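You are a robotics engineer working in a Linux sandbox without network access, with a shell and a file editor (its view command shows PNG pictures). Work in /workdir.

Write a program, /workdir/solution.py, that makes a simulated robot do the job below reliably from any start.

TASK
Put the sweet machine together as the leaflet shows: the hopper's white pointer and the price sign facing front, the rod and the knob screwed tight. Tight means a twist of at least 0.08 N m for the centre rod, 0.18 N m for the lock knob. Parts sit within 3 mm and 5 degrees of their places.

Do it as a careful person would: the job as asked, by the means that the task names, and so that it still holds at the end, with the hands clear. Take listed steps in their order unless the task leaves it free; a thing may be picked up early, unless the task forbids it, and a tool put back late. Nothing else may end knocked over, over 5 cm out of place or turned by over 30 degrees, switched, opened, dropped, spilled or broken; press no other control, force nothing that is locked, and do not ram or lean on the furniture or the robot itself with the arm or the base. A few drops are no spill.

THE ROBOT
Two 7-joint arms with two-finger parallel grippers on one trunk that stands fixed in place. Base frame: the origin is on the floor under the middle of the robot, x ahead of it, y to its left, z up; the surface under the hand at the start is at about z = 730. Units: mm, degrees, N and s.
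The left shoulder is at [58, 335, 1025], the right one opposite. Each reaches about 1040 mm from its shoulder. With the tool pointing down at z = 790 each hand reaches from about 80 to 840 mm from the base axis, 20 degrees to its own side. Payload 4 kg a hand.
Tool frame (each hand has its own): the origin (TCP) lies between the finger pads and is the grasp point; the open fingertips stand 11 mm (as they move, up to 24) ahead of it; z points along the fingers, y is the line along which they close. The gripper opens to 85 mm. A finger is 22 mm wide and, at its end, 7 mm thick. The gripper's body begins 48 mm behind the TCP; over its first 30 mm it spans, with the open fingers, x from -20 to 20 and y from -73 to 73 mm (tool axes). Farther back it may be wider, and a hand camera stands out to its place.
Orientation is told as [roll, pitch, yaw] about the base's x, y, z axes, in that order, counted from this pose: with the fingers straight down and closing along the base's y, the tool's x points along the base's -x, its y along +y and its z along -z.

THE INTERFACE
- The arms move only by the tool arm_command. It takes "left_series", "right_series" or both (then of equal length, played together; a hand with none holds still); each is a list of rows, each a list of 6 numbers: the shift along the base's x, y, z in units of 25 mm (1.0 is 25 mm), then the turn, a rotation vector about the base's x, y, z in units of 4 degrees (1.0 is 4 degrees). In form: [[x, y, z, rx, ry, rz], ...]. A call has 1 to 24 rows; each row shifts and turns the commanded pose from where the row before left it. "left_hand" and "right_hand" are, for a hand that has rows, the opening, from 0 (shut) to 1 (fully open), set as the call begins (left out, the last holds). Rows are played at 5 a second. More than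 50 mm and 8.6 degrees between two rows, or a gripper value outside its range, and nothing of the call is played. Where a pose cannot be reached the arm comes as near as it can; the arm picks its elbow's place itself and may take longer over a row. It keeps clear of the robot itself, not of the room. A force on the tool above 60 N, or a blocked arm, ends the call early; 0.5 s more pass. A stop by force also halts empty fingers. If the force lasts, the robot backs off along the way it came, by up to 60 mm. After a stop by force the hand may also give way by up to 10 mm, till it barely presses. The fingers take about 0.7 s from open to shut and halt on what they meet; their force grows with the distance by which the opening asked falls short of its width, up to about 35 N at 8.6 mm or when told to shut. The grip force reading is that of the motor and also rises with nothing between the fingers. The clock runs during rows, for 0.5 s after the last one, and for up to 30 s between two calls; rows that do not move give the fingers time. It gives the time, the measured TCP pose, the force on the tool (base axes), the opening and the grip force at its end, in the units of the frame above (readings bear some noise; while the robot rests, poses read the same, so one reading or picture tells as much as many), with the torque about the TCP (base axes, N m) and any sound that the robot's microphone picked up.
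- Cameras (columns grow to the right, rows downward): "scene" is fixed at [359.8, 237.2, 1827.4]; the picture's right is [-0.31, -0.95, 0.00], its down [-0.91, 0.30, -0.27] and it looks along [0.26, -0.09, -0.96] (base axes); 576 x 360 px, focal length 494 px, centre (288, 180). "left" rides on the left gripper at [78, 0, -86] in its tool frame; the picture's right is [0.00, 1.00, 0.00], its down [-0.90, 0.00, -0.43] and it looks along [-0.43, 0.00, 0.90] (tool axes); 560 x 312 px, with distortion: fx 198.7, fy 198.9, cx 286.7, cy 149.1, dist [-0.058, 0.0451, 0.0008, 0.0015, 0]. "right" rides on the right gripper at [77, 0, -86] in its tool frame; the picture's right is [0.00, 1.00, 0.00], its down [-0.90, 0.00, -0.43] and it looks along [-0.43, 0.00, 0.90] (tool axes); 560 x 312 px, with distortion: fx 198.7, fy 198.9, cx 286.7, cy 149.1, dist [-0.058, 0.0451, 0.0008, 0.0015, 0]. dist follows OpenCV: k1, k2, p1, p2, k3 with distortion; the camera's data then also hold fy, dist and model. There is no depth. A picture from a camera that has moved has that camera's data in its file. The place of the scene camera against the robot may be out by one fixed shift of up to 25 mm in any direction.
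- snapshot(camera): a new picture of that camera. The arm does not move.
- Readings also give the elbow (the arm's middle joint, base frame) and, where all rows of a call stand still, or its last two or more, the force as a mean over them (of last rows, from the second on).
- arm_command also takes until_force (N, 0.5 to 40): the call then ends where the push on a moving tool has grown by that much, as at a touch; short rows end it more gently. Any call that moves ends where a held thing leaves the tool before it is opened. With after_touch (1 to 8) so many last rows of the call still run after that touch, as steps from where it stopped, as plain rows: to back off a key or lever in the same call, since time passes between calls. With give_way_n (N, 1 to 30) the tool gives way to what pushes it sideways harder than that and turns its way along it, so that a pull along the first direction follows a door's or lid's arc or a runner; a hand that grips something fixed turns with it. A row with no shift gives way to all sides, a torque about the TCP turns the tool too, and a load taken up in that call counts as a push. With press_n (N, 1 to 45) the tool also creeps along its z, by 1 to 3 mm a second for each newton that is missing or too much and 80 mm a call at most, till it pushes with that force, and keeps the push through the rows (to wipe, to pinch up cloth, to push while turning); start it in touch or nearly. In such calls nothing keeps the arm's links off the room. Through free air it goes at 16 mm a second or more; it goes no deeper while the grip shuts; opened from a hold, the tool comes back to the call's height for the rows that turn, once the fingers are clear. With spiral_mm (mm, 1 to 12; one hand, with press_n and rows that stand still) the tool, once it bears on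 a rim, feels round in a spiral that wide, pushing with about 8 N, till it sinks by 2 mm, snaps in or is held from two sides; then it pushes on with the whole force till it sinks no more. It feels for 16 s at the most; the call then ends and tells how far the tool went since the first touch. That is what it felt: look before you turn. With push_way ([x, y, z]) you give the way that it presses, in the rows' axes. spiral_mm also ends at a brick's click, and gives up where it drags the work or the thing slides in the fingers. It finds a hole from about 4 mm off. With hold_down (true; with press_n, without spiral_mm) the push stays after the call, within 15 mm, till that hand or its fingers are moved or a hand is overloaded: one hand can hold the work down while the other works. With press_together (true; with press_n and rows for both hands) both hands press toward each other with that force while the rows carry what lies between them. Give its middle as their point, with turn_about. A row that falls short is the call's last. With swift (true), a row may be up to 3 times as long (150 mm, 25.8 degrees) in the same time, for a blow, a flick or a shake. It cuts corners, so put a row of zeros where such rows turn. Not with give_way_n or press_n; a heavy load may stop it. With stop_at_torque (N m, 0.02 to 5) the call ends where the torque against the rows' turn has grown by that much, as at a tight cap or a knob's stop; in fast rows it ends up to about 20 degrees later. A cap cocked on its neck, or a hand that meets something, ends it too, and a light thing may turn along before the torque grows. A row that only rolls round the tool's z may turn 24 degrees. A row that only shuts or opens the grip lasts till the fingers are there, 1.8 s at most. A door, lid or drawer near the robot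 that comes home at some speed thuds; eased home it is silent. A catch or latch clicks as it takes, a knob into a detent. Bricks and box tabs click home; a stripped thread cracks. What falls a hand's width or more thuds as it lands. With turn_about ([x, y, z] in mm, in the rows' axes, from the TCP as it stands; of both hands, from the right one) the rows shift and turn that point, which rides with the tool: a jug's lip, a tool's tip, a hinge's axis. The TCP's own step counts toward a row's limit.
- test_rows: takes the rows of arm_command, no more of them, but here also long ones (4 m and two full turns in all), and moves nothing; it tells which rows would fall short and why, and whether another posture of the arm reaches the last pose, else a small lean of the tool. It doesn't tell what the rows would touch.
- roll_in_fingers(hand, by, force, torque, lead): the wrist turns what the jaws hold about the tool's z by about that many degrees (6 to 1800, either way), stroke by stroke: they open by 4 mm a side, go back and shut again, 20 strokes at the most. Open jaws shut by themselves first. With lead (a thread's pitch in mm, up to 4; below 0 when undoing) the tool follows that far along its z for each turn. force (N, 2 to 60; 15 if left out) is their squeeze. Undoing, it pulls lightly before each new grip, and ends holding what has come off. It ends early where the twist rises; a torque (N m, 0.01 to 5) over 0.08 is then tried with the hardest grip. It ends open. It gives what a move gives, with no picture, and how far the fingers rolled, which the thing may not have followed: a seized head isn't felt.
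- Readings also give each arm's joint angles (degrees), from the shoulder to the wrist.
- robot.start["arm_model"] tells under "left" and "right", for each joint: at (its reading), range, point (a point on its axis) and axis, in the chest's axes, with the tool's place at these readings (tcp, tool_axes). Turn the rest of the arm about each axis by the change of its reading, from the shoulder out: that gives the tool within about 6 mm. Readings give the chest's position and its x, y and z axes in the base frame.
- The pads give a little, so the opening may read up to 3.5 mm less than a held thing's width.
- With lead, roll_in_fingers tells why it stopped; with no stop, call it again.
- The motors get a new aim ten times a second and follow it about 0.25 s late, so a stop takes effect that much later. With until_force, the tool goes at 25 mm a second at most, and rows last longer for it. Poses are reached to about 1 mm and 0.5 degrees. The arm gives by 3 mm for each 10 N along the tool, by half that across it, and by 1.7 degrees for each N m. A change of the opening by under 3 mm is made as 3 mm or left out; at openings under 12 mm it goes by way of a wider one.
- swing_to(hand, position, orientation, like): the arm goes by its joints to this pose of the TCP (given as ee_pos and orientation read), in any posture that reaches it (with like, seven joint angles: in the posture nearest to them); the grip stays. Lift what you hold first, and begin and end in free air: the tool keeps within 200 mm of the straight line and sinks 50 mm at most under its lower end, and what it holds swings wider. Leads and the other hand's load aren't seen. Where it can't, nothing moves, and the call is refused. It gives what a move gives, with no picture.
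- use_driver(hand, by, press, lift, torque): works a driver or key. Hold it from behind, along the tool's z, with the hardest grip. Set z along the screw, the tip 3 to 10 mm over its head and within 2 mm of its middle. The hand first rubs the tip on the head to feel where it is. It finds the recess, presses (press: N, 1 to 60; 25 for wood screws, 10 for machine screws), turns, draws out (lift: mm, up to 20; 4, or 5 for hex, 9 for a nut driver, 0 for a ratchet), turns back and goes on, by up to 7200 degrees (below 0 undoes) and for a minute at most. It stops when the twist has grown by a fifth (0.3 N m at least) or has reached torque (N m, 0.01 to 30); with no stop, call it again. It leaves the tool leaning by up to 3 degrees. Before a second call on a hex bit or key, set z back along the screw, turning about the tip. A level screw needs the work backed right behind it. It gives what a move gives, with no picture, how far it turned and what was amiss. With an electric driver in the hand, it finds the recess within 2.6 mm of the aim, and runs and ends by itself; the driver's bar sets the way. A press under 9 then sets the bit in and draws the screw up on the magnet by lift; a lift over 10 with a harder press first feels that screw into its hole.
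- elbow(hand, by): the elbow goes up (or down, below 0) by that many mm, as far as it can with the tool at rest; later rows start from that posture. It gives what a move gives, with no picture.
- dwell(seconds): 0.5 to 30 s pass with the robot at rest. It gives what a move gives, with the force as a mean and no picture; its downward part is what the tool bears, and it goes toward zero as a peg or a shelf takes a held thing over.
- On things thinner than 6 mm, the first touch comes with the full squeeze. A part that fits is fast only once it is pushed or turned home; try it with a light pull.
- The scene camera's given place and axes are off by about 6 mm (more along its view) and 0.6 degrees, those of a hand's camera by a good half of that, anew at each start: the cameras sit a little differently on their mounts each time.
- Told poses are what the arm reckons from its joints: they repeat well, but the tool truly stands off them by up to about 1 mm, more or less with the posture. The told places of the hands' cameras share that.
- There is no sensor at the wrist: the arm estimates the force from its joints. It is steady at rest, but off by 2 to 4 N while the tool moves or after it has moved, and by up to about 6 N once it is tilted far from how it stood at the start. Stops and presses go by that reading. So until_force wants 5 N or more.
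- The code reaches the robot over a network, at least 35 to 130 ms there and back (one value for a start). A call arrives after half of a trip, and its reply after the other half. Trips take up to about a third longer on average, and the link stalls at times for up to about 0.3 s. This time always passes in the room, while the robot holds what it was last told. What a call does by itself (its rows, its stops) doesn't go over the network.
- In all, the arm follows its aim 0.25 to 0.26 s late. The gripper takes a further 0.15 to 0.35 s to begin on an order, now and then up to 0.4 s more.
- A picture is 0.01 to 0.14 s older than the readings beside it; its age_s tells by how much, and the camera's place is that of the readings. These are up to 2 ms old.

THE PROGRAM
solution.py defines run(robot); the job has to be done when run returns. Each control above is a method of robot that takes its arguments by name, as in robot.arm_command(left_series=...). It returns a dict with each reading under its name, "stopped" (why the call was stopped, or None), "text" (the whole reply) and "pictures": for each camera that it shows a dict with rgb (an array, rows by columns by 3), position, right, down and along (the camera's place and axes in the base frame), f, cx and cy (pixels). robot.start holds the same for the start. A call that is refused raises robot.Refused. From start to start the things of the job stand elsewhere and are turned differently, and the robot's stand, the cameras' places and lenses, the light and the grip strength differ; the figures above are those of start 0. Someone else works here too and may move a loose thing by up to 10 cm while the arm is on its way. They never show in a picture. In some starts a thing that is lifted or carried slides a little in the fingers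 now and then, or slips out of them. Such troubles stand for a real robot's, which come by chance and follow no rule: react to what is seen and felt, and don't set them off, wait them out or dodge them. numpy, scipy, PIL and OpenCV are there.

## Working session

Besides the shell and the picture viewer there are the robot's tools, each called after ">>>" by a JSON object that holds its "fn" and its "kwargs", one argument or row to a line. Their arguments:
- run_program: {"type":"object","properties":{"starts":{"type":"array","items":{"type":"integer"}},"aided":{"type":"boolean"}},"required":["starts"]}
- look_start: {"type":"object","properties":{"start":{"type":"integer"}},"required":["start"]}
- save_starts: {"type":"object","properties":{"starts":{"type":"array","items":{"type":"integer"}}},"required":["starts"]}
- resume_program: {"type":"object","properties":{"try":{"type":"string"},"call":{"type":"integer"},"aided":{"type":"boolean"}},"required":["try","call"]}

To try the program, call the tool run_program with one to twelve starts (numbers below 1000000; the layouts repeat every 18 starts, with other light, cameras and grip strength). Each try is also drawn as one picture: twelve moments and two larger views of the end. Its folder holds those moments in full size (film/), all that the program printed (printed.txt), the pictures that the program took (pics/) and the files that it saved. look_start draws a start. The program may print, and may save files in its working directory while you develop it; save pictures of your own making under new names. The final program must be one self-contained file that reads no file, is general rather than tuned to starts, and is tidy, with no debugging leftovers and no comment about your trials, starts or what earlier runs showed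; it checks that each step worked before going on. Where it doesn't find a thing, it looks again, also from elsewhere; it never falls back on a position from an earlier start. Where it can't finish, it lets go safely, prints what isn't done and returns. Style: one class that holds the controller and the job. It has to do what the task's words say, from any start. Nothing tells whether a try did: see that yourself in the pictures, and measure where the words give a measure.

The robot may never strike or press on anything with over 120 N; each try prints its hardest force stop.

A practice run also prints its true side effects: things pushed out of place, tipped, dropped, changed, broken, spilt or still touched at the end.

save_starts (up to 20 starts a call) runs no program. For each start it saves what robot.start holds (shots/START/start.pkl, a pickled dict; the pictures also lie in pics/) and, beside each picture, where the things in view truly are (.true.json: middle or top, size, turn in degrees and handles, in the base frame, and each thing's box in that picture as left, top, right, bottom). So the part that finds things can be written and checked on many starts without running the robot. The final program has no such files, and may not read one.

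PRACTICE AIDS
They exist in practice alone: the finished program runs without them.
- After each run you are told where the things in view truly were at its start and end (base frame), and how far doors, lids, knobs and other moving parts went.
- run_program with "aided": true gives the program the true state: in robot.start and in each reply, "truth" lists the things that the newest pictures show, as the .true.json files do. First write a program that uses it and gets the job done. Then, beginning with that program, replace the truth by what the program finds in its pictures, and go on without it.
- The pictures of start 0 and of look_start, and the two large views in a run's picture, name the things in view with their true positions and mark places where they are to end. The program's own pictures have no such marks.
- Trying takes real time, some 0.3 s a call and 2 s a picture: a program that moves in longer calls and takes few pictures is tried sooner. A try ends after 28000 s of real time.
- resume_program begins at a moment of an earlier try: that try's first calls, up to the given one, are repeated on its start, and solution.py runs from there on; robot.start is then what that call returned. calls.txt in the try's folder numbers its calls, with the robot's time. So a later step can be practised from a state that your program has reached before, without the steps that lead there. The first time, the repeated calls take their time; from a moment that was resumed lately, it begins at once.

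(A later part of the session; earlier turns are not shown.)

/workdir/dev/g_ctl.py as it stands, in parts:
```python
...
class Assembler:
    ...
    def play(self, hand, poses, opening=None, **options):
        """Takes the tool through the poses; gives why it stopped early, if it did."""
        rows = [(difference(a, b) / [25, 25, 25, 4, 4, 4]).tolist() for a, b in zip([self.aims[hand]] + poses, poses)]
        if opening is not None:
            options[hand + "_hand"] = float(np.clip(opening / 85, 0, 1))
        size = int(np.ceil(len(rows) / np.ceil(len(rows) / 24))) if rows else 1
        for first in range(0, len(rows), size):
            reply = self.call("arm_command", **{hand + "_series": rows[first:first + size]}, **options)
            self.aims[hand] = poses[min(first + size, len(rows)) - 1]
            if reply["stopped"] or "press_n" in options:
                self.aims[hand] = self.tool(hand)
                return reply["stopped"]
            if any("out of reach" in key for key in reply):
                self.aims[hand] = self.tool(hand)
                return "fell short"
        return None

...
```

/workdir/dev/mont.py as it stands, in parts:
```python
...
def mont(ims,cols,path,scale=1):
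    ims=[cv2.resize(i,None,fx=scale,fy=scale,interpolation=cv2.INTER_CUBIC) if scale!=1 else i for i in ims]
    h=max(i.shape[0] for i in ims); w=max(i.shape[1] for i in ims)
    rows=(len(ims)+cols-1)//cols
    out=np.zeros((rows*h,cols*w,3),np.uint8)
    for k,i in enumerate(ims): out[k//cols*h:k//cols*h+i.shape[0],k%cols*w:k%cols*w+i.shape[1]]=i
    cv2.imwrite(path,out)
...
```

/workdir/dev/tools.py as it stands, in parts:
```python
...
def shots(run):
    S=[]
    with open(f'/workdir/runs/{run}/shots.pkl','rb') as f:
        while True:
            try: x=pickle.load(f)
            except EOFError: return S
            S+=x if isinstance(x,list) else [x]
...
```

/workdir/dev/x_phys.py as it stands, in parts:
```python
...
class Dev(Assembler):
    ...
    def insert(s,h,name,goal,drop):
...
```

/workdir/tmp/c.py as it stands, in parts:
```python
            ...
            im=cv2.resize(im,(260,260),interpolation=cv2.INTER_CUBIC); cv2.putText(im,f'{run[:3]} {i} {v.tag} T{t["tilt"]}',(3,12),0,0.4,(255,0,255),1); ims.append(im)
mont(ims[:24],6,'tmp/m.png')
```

```bash
cd /workdir; sh() { s=$1; n=$2; echo "=== start $s $n"; awk -v n="$n" '/^PLAN/{p=index($0,n)>0} p' runs/016_start$s/log.txt | sed -E 's/ q=\[[^]]*\]//; s/arm_command //; s/stopped in row ([0-9]+) .[a-z]+ hand.: /STOP\1 /' | cut -c1-190 | awk '/  err/{q=1} /^PLAN/{q=0;print} q' | head -${3:-8}; }; sh 0 "coin box" 22; sh 3 "coin box" 14; sh 8 hopper 24; sh 4 "centre rod" 18; sh 11 "chute" 14
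```

```text
=== start 0 coin box
PLAN coin box right legs 1 drop 18.5 call 108
  err [-0.2  0.8  0.2] -173.0 0 want yaw -173
   #130 t=196.2 n=1 {} -> [704.3, 31.6, 916.1] F[0.0, -0.7, 1.5] M[-0.22, 0.07, -0.01] o=64.9  
   #132 t=198.2 n=1 {} -> [704.3, 32.2, 915.5] F[0.0, 0.8, 1.2] M[-0.38, -0.03, -0.01] o=64.9  
   #134 t=200.1 n=1 {} -> [704.2, 31.7, 916.0] F[0.5, 1.1, 0.6] M[-0.3, 0.01, -0.03] o=64.9  
   #136 t=203.0 n=14 {'until_force': 7} -> [704.1, 32.0, 911.2] F[0.7, 1.3, 1.6] M[-0.38, 0.03, 0.0] o=64.9 STOP6 the force on the tool changed by as much as was asked; the  
  left 64.1
  stuck coin box: off [-0.1  0.7 82.5] yaw 0 tilt 0
   #139 t=210.6 n=2 {'press_n': 9, 'spiral_mm': 3, 'push_way': [0, 0, -1]} -> [710.9, 26.2, 910.7] F[-1.5, 5.3, 6.8] M[-0.27, -0.4, -0.03] o=64.9  {'the right tool went since the first touch
   #140 t=212.0 n=13 {'until_force': 7} -> [710.7, 24.9, 910.9] F[-0.9, 1.9, 1.9] M[-0.4, -0.22, -0.08] o=64.9 STOP4 the force on the tool changed by as much as was asked; the  
  left 63.8
  stuck coin box: off [-5.  10.3 82.5] yaw 0 tilt 1
   #143 t=230.4 n=2 {'press_n': 9, 'spiral_mm': 3, 'push_way': [0, 0, -1]} -> [708.3, 20.9, 910.5] F[2.3, -1.4, 8.5] M[-0.21, -0.08, -0.02] o=64.9  {'the right tool went since the first touc
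   #144 t=231.8 n=13 {'until_force': 7} -> [708.0, 21.1, 910.5] F[0.5, 0.8, 1.5] M[-0.27, 0.21, 0.01] o=64.9 STOP4 the force on the tool changed by as much as was asked; the  
  left 63.4
  stuck coin box: off [-2.9 11.1 82.5] yaw 0 tilt 1
   #147 t=250.2 n=2 {'press_n': 9, 'spiral_mm': 3, 'push_way': [0, 0, -1]} -> [707.3, 18.8, 910.0] F[3.4, -1.3, 9.0] M[-0.3, -0.15, 0.0] o=64.9  {'the right tool went since the first touch':
   #148 t=251.6 n=13 {'until_force': 7} -> [706.8, 18.8, 909.9] F[1.3, 0.2, 2.7] M[-0.28, 0.16, 0.06] o=64.9 STOP4 the force on the tool changed by as much as was asked; the  
  left 62.8
  stuck coin box: off [-2.6 13.  82.5] yaw 0 tilt 2
   #151 t=270.1 n=2 {'press_n': 9, 'spiral_mm': 3, 'push_way': [0, 0, -1]} -> [707.0, 20.7, 909.4] F[-1.7, -2.5, 7.3] M[-0.26, -0.11, -0.05] o=64.9  {'the right tool went since the first tou
TROUBLE coin box stuck
=== start 3 coin box
PLAN coin box right legs 1 drop 18.5 call 93
  err [ 0.8 -0.  -2.3] -94.0 2 want yaw -94
   #113 t=169.5 n=1 {} -> [767.5, -44.3, 916.5] F[0.3, -0.3, 0.9] M[-0.06, 0.05, 0.08] o=64.9  
   #115 t=171.4 n=1 {} -> [767.0, -45.1, 917.9] F[1.7, 0.7, 0.1] M[-0.02, 0.31, 0.0] o=64.9  
   #117 t=174.0 n=1 {} -> [767.2, -45.4, 919.0] F[1.7, 2.2, -1.1] M[-0.26, 0.19, -0.13] o=64.9  
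   #119 t=176.0 n=1 {} -> [767.9, -44.2, 918.4] F[0.8, 0.7, -0.7] M[-0.06, 0.16, -0.03] o=64.9  
   #121 t=179.1 n=14 {'until_force': 7} -> [768.5, -44.2, 913.0] F[2.3, 0.5, -1.2] M[-0.02, 0.18, 0.03] o=64.9 STOP7 the force on the tool changed by as much as was asked; the  
  left 63.6
  stuck coin box: off [-0.   1.5 82.5] yaw 0 tilt 2
   #124 t=190.1 n=2 {'press_n': 9, 'spiral_mm': 3, 'push_way': [0, 0, -1]} -> [767.1, -36.8, 912.9] F[-0.6, -3.0, 9.9] M[0.06, 0.29, 0.08] o=64.9  {'the right tool went since the first touch
   #125 t=191.6 n=13 {'until_force': 7} -> [768.9, -37.1, 912.5] F[0.0, 1.2, 2.8] M[-0.21, 0.16, -0.09] o=64.9 STOP5 the force on the tool changed by as much as was asked; the  
  left 63.1
  stuck coin box: off [-7.9 -0.1 83.5] yaw 2 tilt 1
   #128 t=210.0 n=2 {'press_n': 9, 'spiral_mm': 3, 'push_way': [0, 0, -1]} -> [768.8, -33.9, 912.2] F[0.4, -0.8, 11.6] M[-0.07, 0.56, 0.05] o=64.9  {'the right tool went since the first touc
=== start 8 hopper
PLAN hopper left legs 1 drop 0 call 240
  err [-0.5  1.1  1.1] -176.0 1 want yaw -176
   #258 t=368.9 n=1 {} -> [601.6, -146.4, 929.5] F[0.9, -1.2, -2.0] M[0.09, 0.0, -0.03] o=5.6  
   #260 t=370.8 n=1 {} -> [600.6, -146.0, 929.9] F[1.2, -1.5, -2.1] M[0.18, 0.04, -0.01] o=5.6  
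   #262 t=372.8 n=1 {} -> [602.0, -146.0, 928.8] F[1.3, -1.0, -2.2] M[0.11, 0.06, 0.08] o=5.6  
   #264 t=374.8 n=1 {} -> [601.2, -145.9, 929.3] F[1.1, -0.1, -1.6] M[-0.05, 0.03, 0.01] o=5.6  
   #266 t=378.3 n=14 {'until_force': 7} -> [601.6, -145.9, 915.0] F[0.4, 0.3, 0.2] M[-0.09, 0.07, 0.07] o=5.6 STOP9 the force on the tool changed by as much as was asked; the c 
  left 50.7
  stuck hopper: off [-1.   0.8 50.5] yaw 0 tilt 1
   #269 t=396.8 n=2 {'press_n': 9, 'spiral_mm': 3, 'push_way': [0, 0, -1]} -> [601.4, -145.9, 914.6] F[0.9, 11.4, 7.1] M[-0.03, 0.45, -0.13] o=5.6  {'the left tool went since the first touch
   #270 t=398.4 n=21 {'until_force': 7} -> [603.1, -145.6, 913.6] F[0.4, 1.4, -0.6] M[-0.06, 0.17, -0.01] o=5.6 STOP5 the force on the tool changed by as much as was asked; the c 
  left 49.3
  stuck hopper: off [-2.1 -0.2 50.5] yaw -1 tilt 3
   #273 t=404.5 n=2 {'press_n': 9, 'spiral_mm': 3, 'push_way': [0, 0, -1]} -> [601.7, -145.0, 870.2] F[-0.6, 0.0, 2.6] M[0.0, -0.05, 0.03] o=5.6 STOP2 it sank and bears again, or is held fro
   #274 t=405.9 n=4 {'until_force': 7} -> [602.0, -145.5, 870.7] F[-0.7, 0.8, 1.7] M[-0.21, -0.08, -0.05] o=5.6 STOP4 the force on the tool changed by as much as was asked; the c 
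  left 6.4
  stuck hopper: off [-0.1 -0.3  7.5] yaw -2 tilt 2
   #277 t=418.2 n=2 {'press_n': 9, 'spiral_mm': 3, 'push_way': [0, 0, -1]} -> [601.4, -143.8, 870.0] F[4.0, 0.1, -0.7] M[-0.27, 0.3, -0.15] o=5.6 STOP2 it sank and bears again, or is held fr
   #278 t=419.9 n=4 {'until_force': 7} -> [600.9, -144.2, 870.0] F[2.7, 2.0, -0.3] M[-0.4, 0.2, -0.1] o=5.6 STOP4 the force on the tool changed by as much as was asked; the c 
  left 5.7
  stuck hopper: off [ 0.9 -1.4  6.5] yaw -2 tilt 1
   #281 t=434.6 n=2 {'press_n': 9, 'spiral_mm': 3, 'push_way': [0, 0, -1]} -> [599.3, -142.4, 864.1] F[-0.6, 1.1, 0.9] M[-0.4, -0.03, -0.04] o=5.6 STOP2 it sank and bears again, or is held f
TROUBLE hopper stuck
   #284 t=437.1 n=1 {'left_hand': 0.2423529411764706} -> [599.3, -142.4, 864.1] F[-0.8, 1.7, 1.1] M[-0.37, -0.05, -0.09] o=20.6  
=== start 4 centre rod
PLAN centre rod right legs 1 drop 0 call 358
  err [-0.5  0.6 -0. ] -93.0 0 want yaw -94
   #377 t=568.5 n=1 {} -> [631.6, -68.0, 954.2] F[-0.8, 0.5, -2.0] M[-0.01, -0.01, 0.09] o=13.5  
   #379 t=570.4 n=1 {} -> [631.5, -68.1, 954.0] F[-1.0, 0.3, -2.1] M[0.02, -0.04, 0.12] o=13.5  
   #381 t=572.3 n=1 {} -> [630.5, -67.6, 954.0] F[0.4, -1.5, -1.7] M[0.24, 0.12, 0.07] o=13.5  
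   #383 t=574.2 n=1 {} -> [630.9, -67.7, 954.3] F[-0.3, -1.4, -1.3] M[0.2, 0.05, 0.05] o=13.5  
   #385 t=578.0 n=15 {'until_force': 6} -> [630.9, -68.5, 945.5] F[-0.8, -1.0, -3.4] M[0.03, 0.03, 0.09] o=13.5 STOP11 the force on the tool changed by as much as was asked; the 
  left 5.499974129911493
  on centre rod: off [-1.1 -0.7 10. ] yaw 0 tilt 0
   #388 t=582.5 n=13 {'stop_at_torque': 0.7} -> [630.8, -65.3, 949.3] F[-1.2, -0.4, -0.8] M[0.03, -0.16, 0.1] o=13.5  
   #389 t=583.7 n=1 {'right_hand': 0.3} -> [631.0, -65.6, 948.9] F[-0.7, 0.0, -0.9] M[0.04, 0.03, -0.03] o=25.5  
   #390 t=588.0 n=12 {'swift': True} -> [632.0, -66.7, 948.8] F[-0.5, -0.1, -0.6] M[0.05, 0.03, 0.06] o=25.5  
   #392 t=590.5 n=1 {'right_hand': 0.0} -> [631.9, -66.7, 948.6] F[-0.6, -0.1, -0.7] M[0.04, 0.0, 0.07] o=0.0  
   #393 t=594.0 n=15 {'stop_at_torque': 0.7} -> [631.6, -67.2, 949.7] F[0.1, -0.4, -2.4] M[0.03, 0.07, 0.07] o=0.0  
   #394 t=597.9 n=15 {'stop_at_torque': 0.7} -> [630.9, -65.9, 948.7] F[-0.7, 0.0, -0.2] M[0.07, -0.06, 0.17] o=0.0  
   #395 t=599.3 n=1 {'right_hand': 0.3} -> [630.9, -65.9, 948.8] F[-0.7, 0.0, -0.3] M[0.07, -0.06, 0.17] o=26.0  
   #396 t=603.9 n=12 {'swift': True} -> [631.7, -66.2, 949.1] F[-0.6, -0.5, -0.9] M[0.01, 0.02, 0.04] o=26.0  
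   #398 t=606.4 n=1 {'right_hand': 0.0} -> [631.7, -66.1, 949.1] F[-0.8, -0.4, -1.0] M[0.04, 0.01, 0.02] o=0.0  
=== start 11 chute
PLAN chute plate right legs 1 drop 63.5 call 136
  err [-0.2  1.   0.7] 180.0 0 want yaw -180
   #152 t=220.8 n=1 {} -> [553.0, -178.8, 869.7] F[0.8, -1.2, -0.7] M[0.14, 0.02, 0.23] o=64.8  
   #154 t=222.7 n=1 {} -> [552.8, -178.3, 870.0] F[0.8, -0.7, -0.8] M[0.14, 0.02, 0.2] o=64.8  
   #156 t=224.5 n=1 {} -> [552.6, -177.5, 870.2] F[0.4, -0.6, -1.1] M[0.14, -0.06, 0.19] o=64.8  
   #158 t=226.4 n=1 {} -> [552.6, -178.3, 870.2] F[0.5, -0.7, -1.0] M[0.09, -0.14, 0.26] o=64.8  
   #160 t=229.0 n=10 {'until_force': 7} -> [553.3, -178.7, 866.3] F[0.5, -1.7, 0.4] M[0.03, -0.04, 0.2] o=64.8 STOP5 the force on the tool changed by as much as was asked; the  
  left 19.6
  stuck chute plate: off [-1.2  0.  83. ] yaw 0 tilt 0
   #163 t=237.8 n=2 {'press_n': 9, 'spiral_mm': 3, 'push_way': [0, 0, -1]} -> [561.2, -182.6, 866.1] F[0.6, 1.6, 7.3] M[0.12, -0.01, 0.16] o=64.8  {'the right tool went since the first touch
   #164 t=239.0 n=8 {'until_force': 7} -> [560.7, -184.5, 866.1] F[0.8, -1.8, 0.7] M[0.14, 0.13, 0.1] o=64.8 STOP3 the force on the tool changed by as much as was asked; the  
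  left 19.4
  stuck chute plate: off [-8.2  7.  82. ] yaw 0 tilt 1
   #167 t=248.7 n=2 {'press_n': 9, 'spiral_mm': 3, 'push_way': [0, 0, -1]} -> [550.1, -186.2, 840.6] F[-0.4, -1.5, -0.1] M[0.19, -0.13, 0.04] o=64.8 STOP2 it sank and bears again, or is held
```

```bash
cd /workdir; cat > tmp/m.py <<'EOF'
import sys; sys.path.insert(0,'dev'); import tools; from tools import *
ims=[]
for a in sys.argv[1:]:
    run,pat,sl=(a.split('/')+[':'])[:3]
    L=[(i,s) for i,s in enumerate(shots(run)) if any(s['tag'].startswith(p) for p in pat.split(','))]
    for i,s in eval('L['+sl+']'):
        im=s['rgb'][:,:,::-1].copy(); cv2.putText(im,f"{run[4:]} {i} {s['tag']}",(3,12),0,0.45,(0,255,255),1); ims.append(im)
mont(ims,3,'tmp/m.png')
EOF
python3 tmp/m.py "016_start0/over coin box,stuck coin box/:3" "016_start3/over coin box,stuck coin box/:3" "016_start8/over hopper,stuck hopper/:3" "016_start4/over centre,on centre,trouble centre/:3"
```

```text
(no output)
```

View /workdir/tmp/m.png

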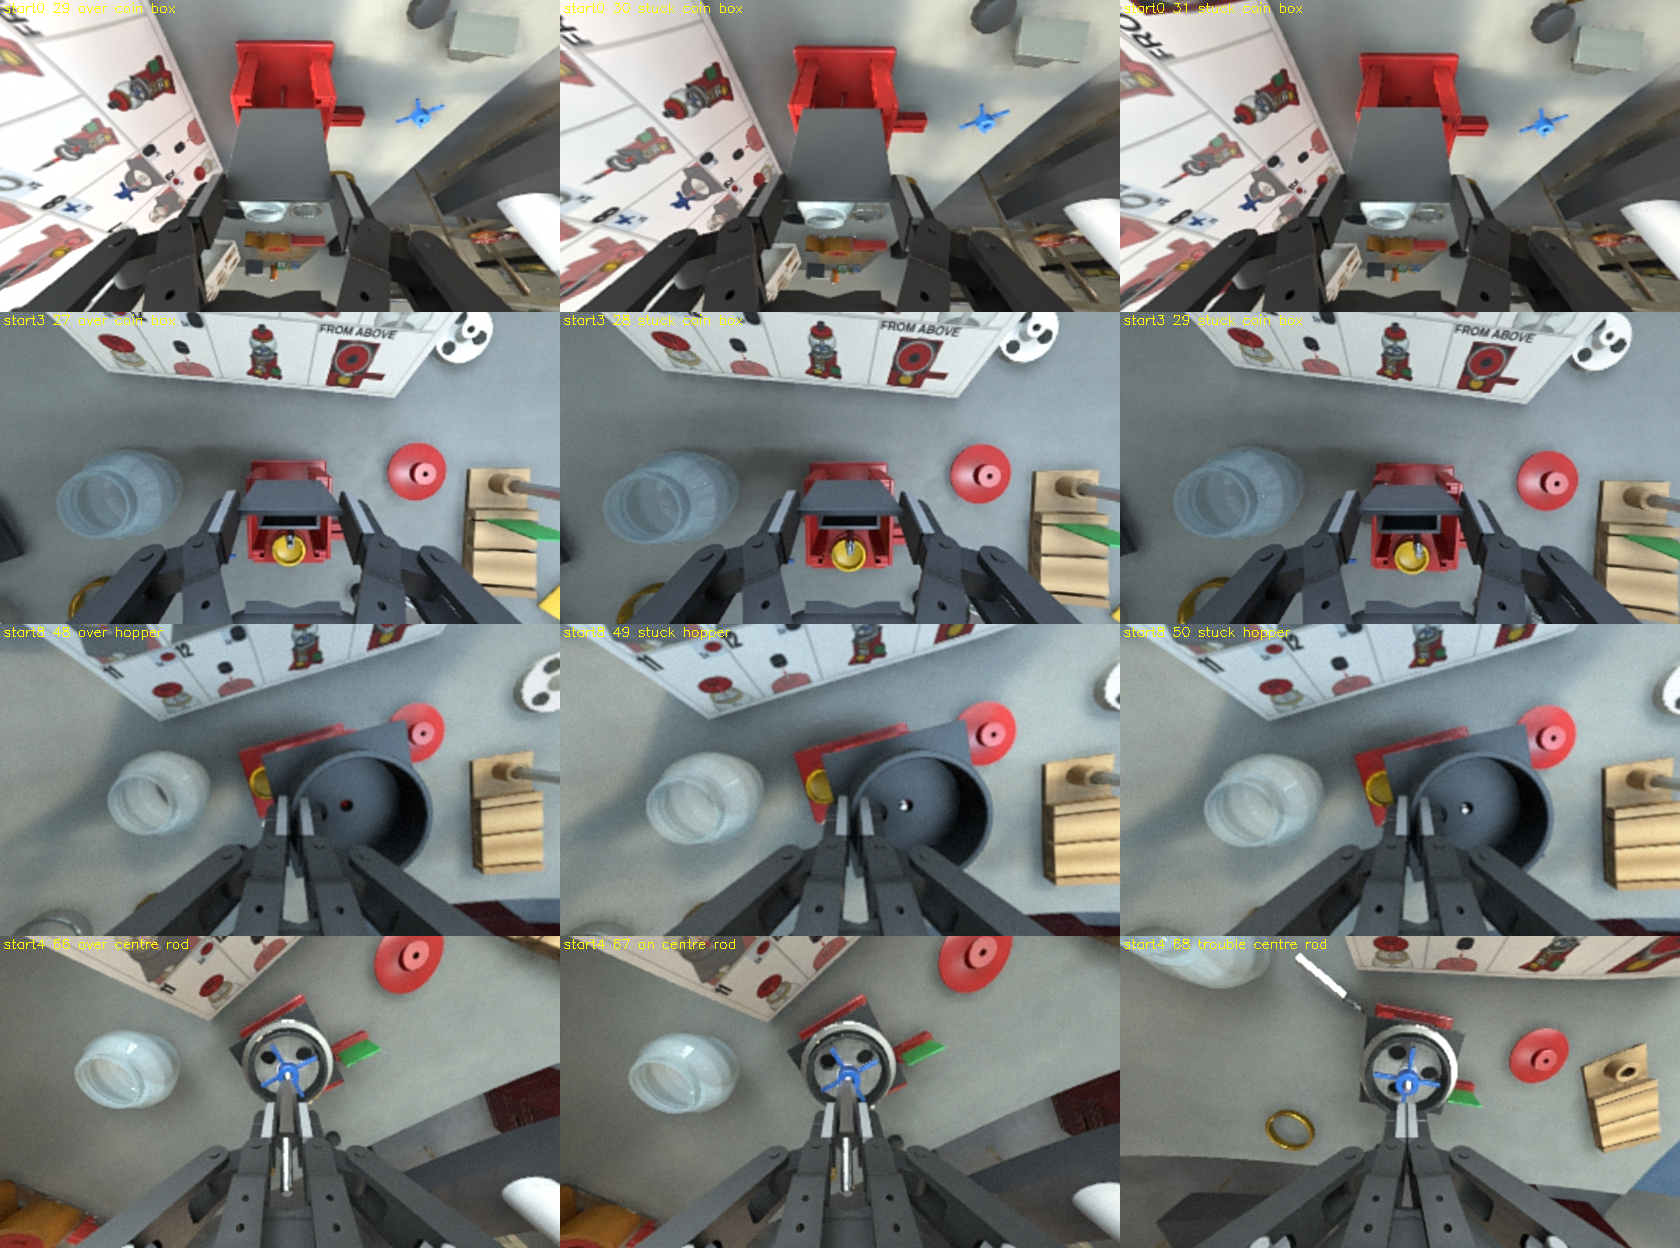

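```bash
cd /workdir; wc -l dev/*.py; cat dev/a_geom.py dev/b_vision.py dev/c_grip.py
```

```text
  215 dev/a_geom.py
  121 dev/b_vision.py
   26 dev/c_grip.py
   12 dev/crop.py
  136 dev/d_parts.py
   21 dev/e1.py
   24 dev/e2.py
   12 dev/e3.py
   38 dev/e4.py
   18 dev/e5.py
  195 dev/e_plan.py
  215 dev/g_ctl.py
   29 dev/kin.py
   44 dev/lib0.py
   45 dev/lib1.py
   21 dev/mont.py
   83 dev/shapefit.py
   52 dev/tools.py
  132 dev/x_phys.py
    4 dev/x_run.py
 1443 total
"""Assembles the sweet machine of the leaflet with two arms and their hand cameras.

Lengths are in mm, angles in degrees. A pose is a 4 x 4 matrix.
"""
import functools
import itertools
from types import SimpleNamespace as Record

import cv2
import numpy as np
from scipy.spatial.transform import Rotation

# ---------------------------------------------------------------- poses

UP = np.array([0.0, 0.0, 1.0])


def shift(x=0.0, y=0.0, z=0.0):
    pose = np.eye(4)
    pose[:3, 3] = x, y, z
    return pose


def turn(axis, angle):
    i, j = {"x": (1, 2), "y": (2, 0), "z": (0, 1)}[axis]
    c, s = np.cos(np.radians(angle)), np.sin(np.radians(angle))
    pose = np.eye(4)
    pose[i, i], pose[i, j], pose[j, i], pose[j, j] = c, -s, s, c
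    return pose


def about(point, angle):
    """A turn about the upright line through the point."""
    return shift(*point) @ turn("z", angle) @ shift(*-point)


def twist(step):
    """The pose of a shift and a rotation vector."""
    pose = shift(*step[:3])
    pose[:3, :3] = cv2.Rodrigues(np.radians(np.asarray(step[3:6], float)))[0]
    return pose


def inverse(pose):
    back = np.eye(4)
    back[:3, :3] = pose[:3, :3].T
    back[:3, 3] = -pose[:3, :3].T @ pose[:3, 3]
    return back


def apply(pose, points):
    return np.asarray(points, float) @ pose[:3, :3].T + pose[:3, 3]


def difference(start, end):
    """Shift and rotation vector, in the outer axes, from one pose to another."""
    rotation = Rotation.from_matrix(end[:3, :3] @ start[:3, :3].T)
    return np.r_[end[:3, 3] - start[:3, 3], rotation.as_rotvec(degrees=True)]


def heading(vector):
    return np.degrees(np.arctan2(vector[1], vector[0]))


def wrap(angle, period=360.0):
    return (angle + period / 2) % period - period / 2


def norm(vector):
    return np.linalg.norm(vector, axis=-1)


def unit(vector):
    vector = np.asarray(vector, float)
    return vector / np.maximum(norm(vector), 1e-9)[..., None]


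DOWN = turn("y", 180)

# ---------------------------------------------------------------- shapes


def half_planes(outline):
    outline = np.array(outline, float)
    sides = np.roll(outline, -1, 0) - outline
    normals = unit(sides[:, ::-1] * [1, -1])
    offsets = (normals * outline).sum(1)
    sign = np.sign(offsets - normals @ outline.mean(0))
    return outline, normals * sign[:, None], offsets * sign


def prism(outline, low, high, frame=np.eye(4)):
    """A convex outline in x and y, drawn out along z."""
    outline, normals, offsets = half_planes(outline)
    normals = np.vstack([np.c_[normals, np.zeros(len(normals))], UP, -UP]) @ frame[:3, :3].T
    offsets = np.r_[offsets, high, -low] + normals @ frame[:3, 3]
    foot, top = (apply(frame, np.c_[outline, np.full(len(outline), z)]) for z in (low, high))
    lines = [*zip(foot, np.roll(foot, 1, 0)), *zip(top, np.roll(top, 1, 0)), *zip(foot, top)]
    return Record(axis=None, normals=normals, offsets=offsets, lines=lines, corners=np.vstack([foot, top]))


def box(x0, x1, y0, y1, z0, z1, frame=np.eye(4)):
    return prism([(x0, y0), (x1, y0), (x1, y1), (x0, y1)], min(z0, z1), max(z0, z1), frame)


def lathe(outline, axis=(0.0, 0.0)):
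    """A convex outline in radius and z, turned about an upright axis."""
    outline, normals, offsets = half_planes(outline)
    outer = (outline[:, 0] > 0) | (np.roll(outline[:, 0], -1) > 0)
    reach = outline[:, 0].max()
    corners = [(axis[0] + s * reach, axis[1] + s * reach, z) for s in (-1, 1) for z in outline[:, 1]]
    return Record(axis=np.array(axis, float), outline=outline, sides=normals,
                  normals=normals[outer], offsets=offsets[outer], corners=np.array(corners))


def tube(inner, outer, low, high, axis=(0.0, 0.0)):
    return lathe([(inner, low), (outer, low), (outer, high), (inner, high)], axis)


def distance(solids, points):
    """How far the points lie outside the solids at least; below 0 inside."""
    flat = np.asarray(points, np.float32).reshape(-1, 3).T
    nearest = np.full(flat.shape[1], np.inf, np.float32)
    for solid in solids:
        place = flat
        if solid.axis is not None:
            place = np.stack([np.hypot(flat[0] - solid.axis[0], flat[1] - solid.axis[1]), flat[2]])
        np.minimum(nearest, (solid.normals @ place - solid.offsets[:, None]).max(0), out=nearest)
    return nearest.reshape(np.shape(points)[:-1])


def edges_of(solids, spacing=2.0):
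    """Points on the outer edges of the united solids, and the edges' directions."""
    points, tangents = [], []
    for solid in solids:
        if solid.axis is None:
            for a, b in solid.lines:
                count = max(1, round(norm(b - a) / spacing))
                points.append(a + np.outer((np.arange(count) + 0.5) / count, b - a))
                tangents.append(np.tile(unit(b - a), (count, 1)))
            continue
        for radius, z in solid.outline[solid.outline[:, 0] > 0]:
            angles = np.linspace(0, 2 * np.pi, max(12, round(2 * np.pi * radius / spacing)), endpoint=False)
            c, s = np.cos(angles), np.sin(angles)
            points.append(np.c_[solid.axis[0] + radius * c, solid.axis[1] + radius * s, z + 0 * c])
            tangents.append(np.c_[-s, c, 0 * c])
    points, tangents = np.vstack(points), np.vstack(tangents)
    across = unit(np.cross(tangents, np.where(np.abs(tangents[:, 2:]) > 0.9, [1.0, 0, 0], UP)))
    angles = np.radians(np.arange(16) * 22.5 + 11)[:, None, None]
    around = points + 0.3 * (np.cos(angles) * across + np.sin(angles) * np.cross(tangents, across))
    outer = (distance(solids, around) < 0).sum(0) <= 6
    return points[outer], tangents[outer]


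def contours_of(solids, eye, spacing=2.0):
    """Points where a sight line grazes the round faces, and the contours' directions."""
    points, tangents = [np.zeros((0, 3))], [np.zeros((0, 3))]
    for solid in solids:
        if solid.axis is None:
            continue
        offset = eye[:2] - solid.axis
        for a, b, normal in zip(solid.outline, np.roll(solid.outline, -1, 0), solid.sides):
            if normal[0] < 0.3:
                continue
            cosine = (a[0] - normal[1] / normal[0] * (eye[2] - a[1])) / max(norm(offset), 1e-6)
            if abs(cosine) > 0.95:
                continue
            count = max(1, round(norm(b - a) / spacing))
            profile = a + np.outer((np.arange(count) + 0.5) / count, b - a)
            for side in (-1, 1):
                angle = np.arctan2(offset[1], offset[0]) + side * np.arccos(cosine)
                outward = np.array([np.cos(angle), np.sin(angle)])
                points.append(np.c_[solid.axis + np.outer(profile[:, 0], outward), profile[:, 1]])
                tangents.append(np.tile(unit(np.r_[(b - a)[0] * outward, (b - a)[1]]), (count, 1)))
    return np.vstack(points), np.vstack(tangents)


def shape(solids, spacing=2.0, seen=None, glassy=False):
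    """A body; seen are the solids that can hide something from a camera."""
    corners = np.vstack([solid.corners for solid in solids])
    points, tangents = edges_of(solids, spacing)
    return Record(solids=solids, seen=seen or solids, glassy=glassy, points=points, tangents=tangents,
                  low=corners.min(0), high=corners.max(0))


def clearance(body, pose, other, where, enough=20.0):
    """The gap between two bodies, up to enough."""
    gap = enough
    for a, b, between in ((body, other, inverse(where) @ pose), (other, body, inverse(pose) @ where)):
        points = apply(between, a.points)
        points = points[((points > b.low - gap) & (points < b.high + gap)).all(1)]
        if len(points):
            gap = min(gap, distance(b.solids, points).min())
    return gap


def hidden(body, pose, points, eye, margin=-0.15):
    """Which of the points the body hides from the eye."""
    back = inverse(pose)
    points, eye = apply(back, points), apply(back, eye)
    ways = unit(eye - points) + 1e-9
    pad = max(margin, 0.0)
    a, b = (body.low - pad - points) / ways, (body.high + pad - points) / ways
    enter = np.maximum(np.minimum(a, b).max(1), 0.5)
    leave = np.minimum(np.maximum(a, b).min(1), norm(eye - points))
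    covered = np.zeros(len(points), bool)
    active = np.flatnonzero(enter < leave)
    while len(active):
        gap = distance(body.seen, points[active] + ways[active] * enter[active, None]) - margin
        covered[active] = gap < 0
        enter[active] += np.maximum(gap, 1.2)
        active = active[(gap >= 0) & (enter[active] < leave[active])]
    return covered


# ---------------------------------------------------------------- seeing


def make_view(picture, camera=None):
    """A picture with its told camera pose; camera holds the mount's correction."""
    axes = np.column_stack([picture["right"], picture["down"], picture["along"]])
    told = shift(*picture["position"])
    told[:3, :3] = Rotation.from_matrix(axes).as_matrix()
    rgb = np.asarray(picture["rgb"], np.float32)
    return Record(told=told, camera=camera or Record(error=np.zeros(7)), rgb=rgb, tool=None, gripper=None,
                  smooth=cv2.GaussianBlur(np.sqrt(rgb + 4) * 16, (0, 0), 0.6),
                  focal=np.array([picture["f"], picture.get("fy", picture["f"])]),
                  centre=np.array([picture["cx"], picture["cy"]]) - 0.5,
                  lens=np.array(picture.get("dist", np.zeros(5)), float))


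def eye_of(view):
    return view.told @ twist(view.camera.error)


def project(view, points):
    local = apply(inverse(eye_of(view)), points)
    depth = np.maximum(local[..., 2], 1e-3)
    x, y = np.clip(local[..., 0] / depth, -3, 3), np.clip(local[..., 1] / depth, -3, 3)
    k1, k2, p1, p2, k3 = view.lens
    r2 = x * x + y * y
    radial = 1 + r2 * (k1 + r2 * (k2 + r2 * k3))
    u = x * radial + 2 * p1 * x * y + p2 * (r2 + 2 * x * x)
    v = y * radial + p1 * (r2 + 2 * y * y) + 2 * p2 * x * y
    return np.stack([u, v], -1) * view.focal * (1 + view.camera.error[6] / 100) + view.centre


def in_frame(view, pixels, border=3):
    rows, columns = view.rgb.shape[:2]
    return ((pixels >= border) & (pixels < [columns - 1 - border, rows - 1 - border])).all(-1)


def sample(image, pixels):
    pixels = np.asarray(pixels, np.float32)
    if pixels.ndim == 2:
        return sample(image, pixels[:, None])[:, 0]
    return cv2.remap(image, pixels, None, cv2.INTER_LINEAR, borderMode=cv2.BORDER_REPLICATE)


def visible_edges(view, body, pose, blockers=()):
    """The body's edge points and directions, in its own frame, that the view can show."""
    eye = eye_of(view)[:3, 3]
    grazing = contours_of(body.solids, apply(inverse(pose), eye))
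    points, tangents = np.vstack([body.points, grazing[0]]), np.vstack([body.tangents, grazing[1]])
    placed = apply(pose, points)
    foreshortened = np.abs((unit(placed - eye) * (tangents @ pose[:3, :3].T)).sum(1)) > 0.96
    keep = np.flatnonzero(in_frame(view, project(view, placed)) & ~foreshortened)
    covers = [(body, pose, -0.15)] + [(other, where, 0.3) for other, where in blockers]
    if view.gripper is not None:
        covers.append((view.gripper, view.tool, 1.5))
    for other, where, margin in covers:
        if len(keep) and not other.glassy:
            keep = keep[~hidden(other, where, placed[keep], eye, margin)]
    return points[keep], tangents[keep]


def edge_profiles(view, points, tangents, reach):
    """Where the edge points fall in the view, their normals there and the contrast along these."""
    pixels = project(view, points)
    along = project(view, points + tangents * 0.5) - pixels
    length = norm(along)
    along = unit(along)
    normals = along[:, ::-1] * [1, -1]
    steps = np.arange(-reach - 0.5, reach + 0.51, 0.5)
    lines = pixels[:, None] + steps[:, None] * normals[:, None]
    colours = sum(sample(view.smooth, lines + side * along[:, None]) for side in (-1, 0, 1)) / 3
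    contrast = norm(colours[:, 2:] - colours[:, :-2])
    return pixels, normals, steps[1:-1], contrast, length


def nearest_edges(steps, contrast, spread):
    """For each profile the offset to its likeliest edge, and how far that can be trusted."""
    left, middle, right = contrast[:, :-2], contrast[:, 1:-1], contrast[:, 2:]
    peak = (middle > left) & (middle >= right)
    offsets = steps[1:-1] + 0.25 * (right - left) / np.where(peak, 2 * middle - left - right, np.inf)
    strength = np.clip((middle - 3) / 14, 0, 1) * (middle / (contrast.max(1, keepdims=True) + 1e-6)) ** 0.7
    chance = peak * strength * np.exp(-0.5 * (offsets / spread) ** 2)
    total = chance.sum(1)
    return (chance * offsets).sum(1) / (total + 1e-9), np.minimum(total, 1.0)


def fit(sightings, place, prior, spreads=(4, 3, 2, 1.5, 1, 0.8, 0.8)):
    """Moves bodies, and cameras if wanted, till their edges meet those in the views.

    sightings lists (view, body, blockers). place(x) gives a pose for each of them and may set camera errors;
    prior is how far each x is expected to lie from 0. Gives x, the share of the edges met and x's covariance.
    """
    prior = np.asarray(prior, float)
    x, shown = np.zeros(len(prior)), None
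    for number, spread in enumerate(spreads):
        poses = place(x)
        if number % 3 == 0:
            shown = [visible_edges(view, body, pose, blockers)
                     for (view, body, blockers), pose in zip(sightings, poses)]
        used = [i for i, (points, _) in enumerate(shown) if len(points)]
        if not used:
            return x, 0.0, np.diag(prior ** 2)
        found = []
        for i in used:
            pixels, normals, steps, contrast, length = edge_profiles(
                sightings[i][0], apply(poses[i], shown[i][0]), shown[i][1] @ poses[i][:3, :3].T,
                np.ceil(2.5 * spread))
            found.append((pixels, normals, *nearest_edges(steps, contrast, spread), np.minimum(length, 1.0)))
        pixels, normals, offsets, trust, length = (np.concatenate(column) for column in zip(*found))
        slopes = []
        for nudge in np.eye(len(x)) * 0.02:
            moved = place(x + nudge)
            there = np.vstack([project(sightings[i][0], apply(moved[i], shown[i][0])) for i in used])
            slopes.append(((there - pixels) * normals).sum(1) / 0.02)
        weighted = np.array(slopes) * trust * length
        normal = weighted @ np.transpose(slopes) + np.diag(prior ** -2)
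        x = x + np.linalg.solve(normal, weighted @ offsets - x / prior ** 2) * (1.4 if spread > 1 else 1.1)
    place(x)
    return x, float((trust * length).sum() / length.sum()), np.linalg.inv(normal)




# ---------------------------------------------------------------- the gripper


def fingertip(opening):
    """How far the fingertips stand ahead of the TCP."""
    return np.sqrt(57.5 ** 2 - (opening / 2 - 5.7) ** 2) - 33.0


@functools.lru_cache(maxsize=None)
def gripper_shape(opening):
    half, tip = opening / 2, fingertip(opening)
    knuckle = np.array([62.0, -87.0]) + (1 - opening / 85) * np.array([-6.0, 23.5])
    solids = [box(-20, 20, -22, 22, -100, -60), box(-30, 30, -38, 38, -100, -74), tube(0, 47, -360, -92),
              box(20, 95, -22, 22, -112, -70), box(30, 92, -46, 46, -172, -140), box(-67, -30, -25, 25, -127, -83)]
    for side in (-1, 1):
        plane = np.array([[0, 0, side, 0], [side, 0, 0, 0], [0, 1, 0, 0], [0, 0, 0, 1.0]])
        solids += [
            prism([(half, tip), (half + 7.5, tip), (half + 8.5, tip - 38), (half, tip - 38)], -11, 11, plane),
            prism([(half + 1, tip - 37), (half + 14, tip - 34), (half + 32, tip - 47), (half + 32, tip - 57),
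                   (half + 1, tip - 51)], -14, 14, plane),
            prism([(half + 32, tip - 49), (half + 19, tip - 53), knuckle + [-30, -6], knuckle + [7, -5],
                   knuckle + [7, 3]], -14, 14, plane),
            prism([(half + 1, tip - 41), (half + 14, tip - 43), (21, -80), (6, -75)], -20, 20, plane)]
    return shape(solids, spacing=5.0, seen=solids[:2] + solids[6:])
```

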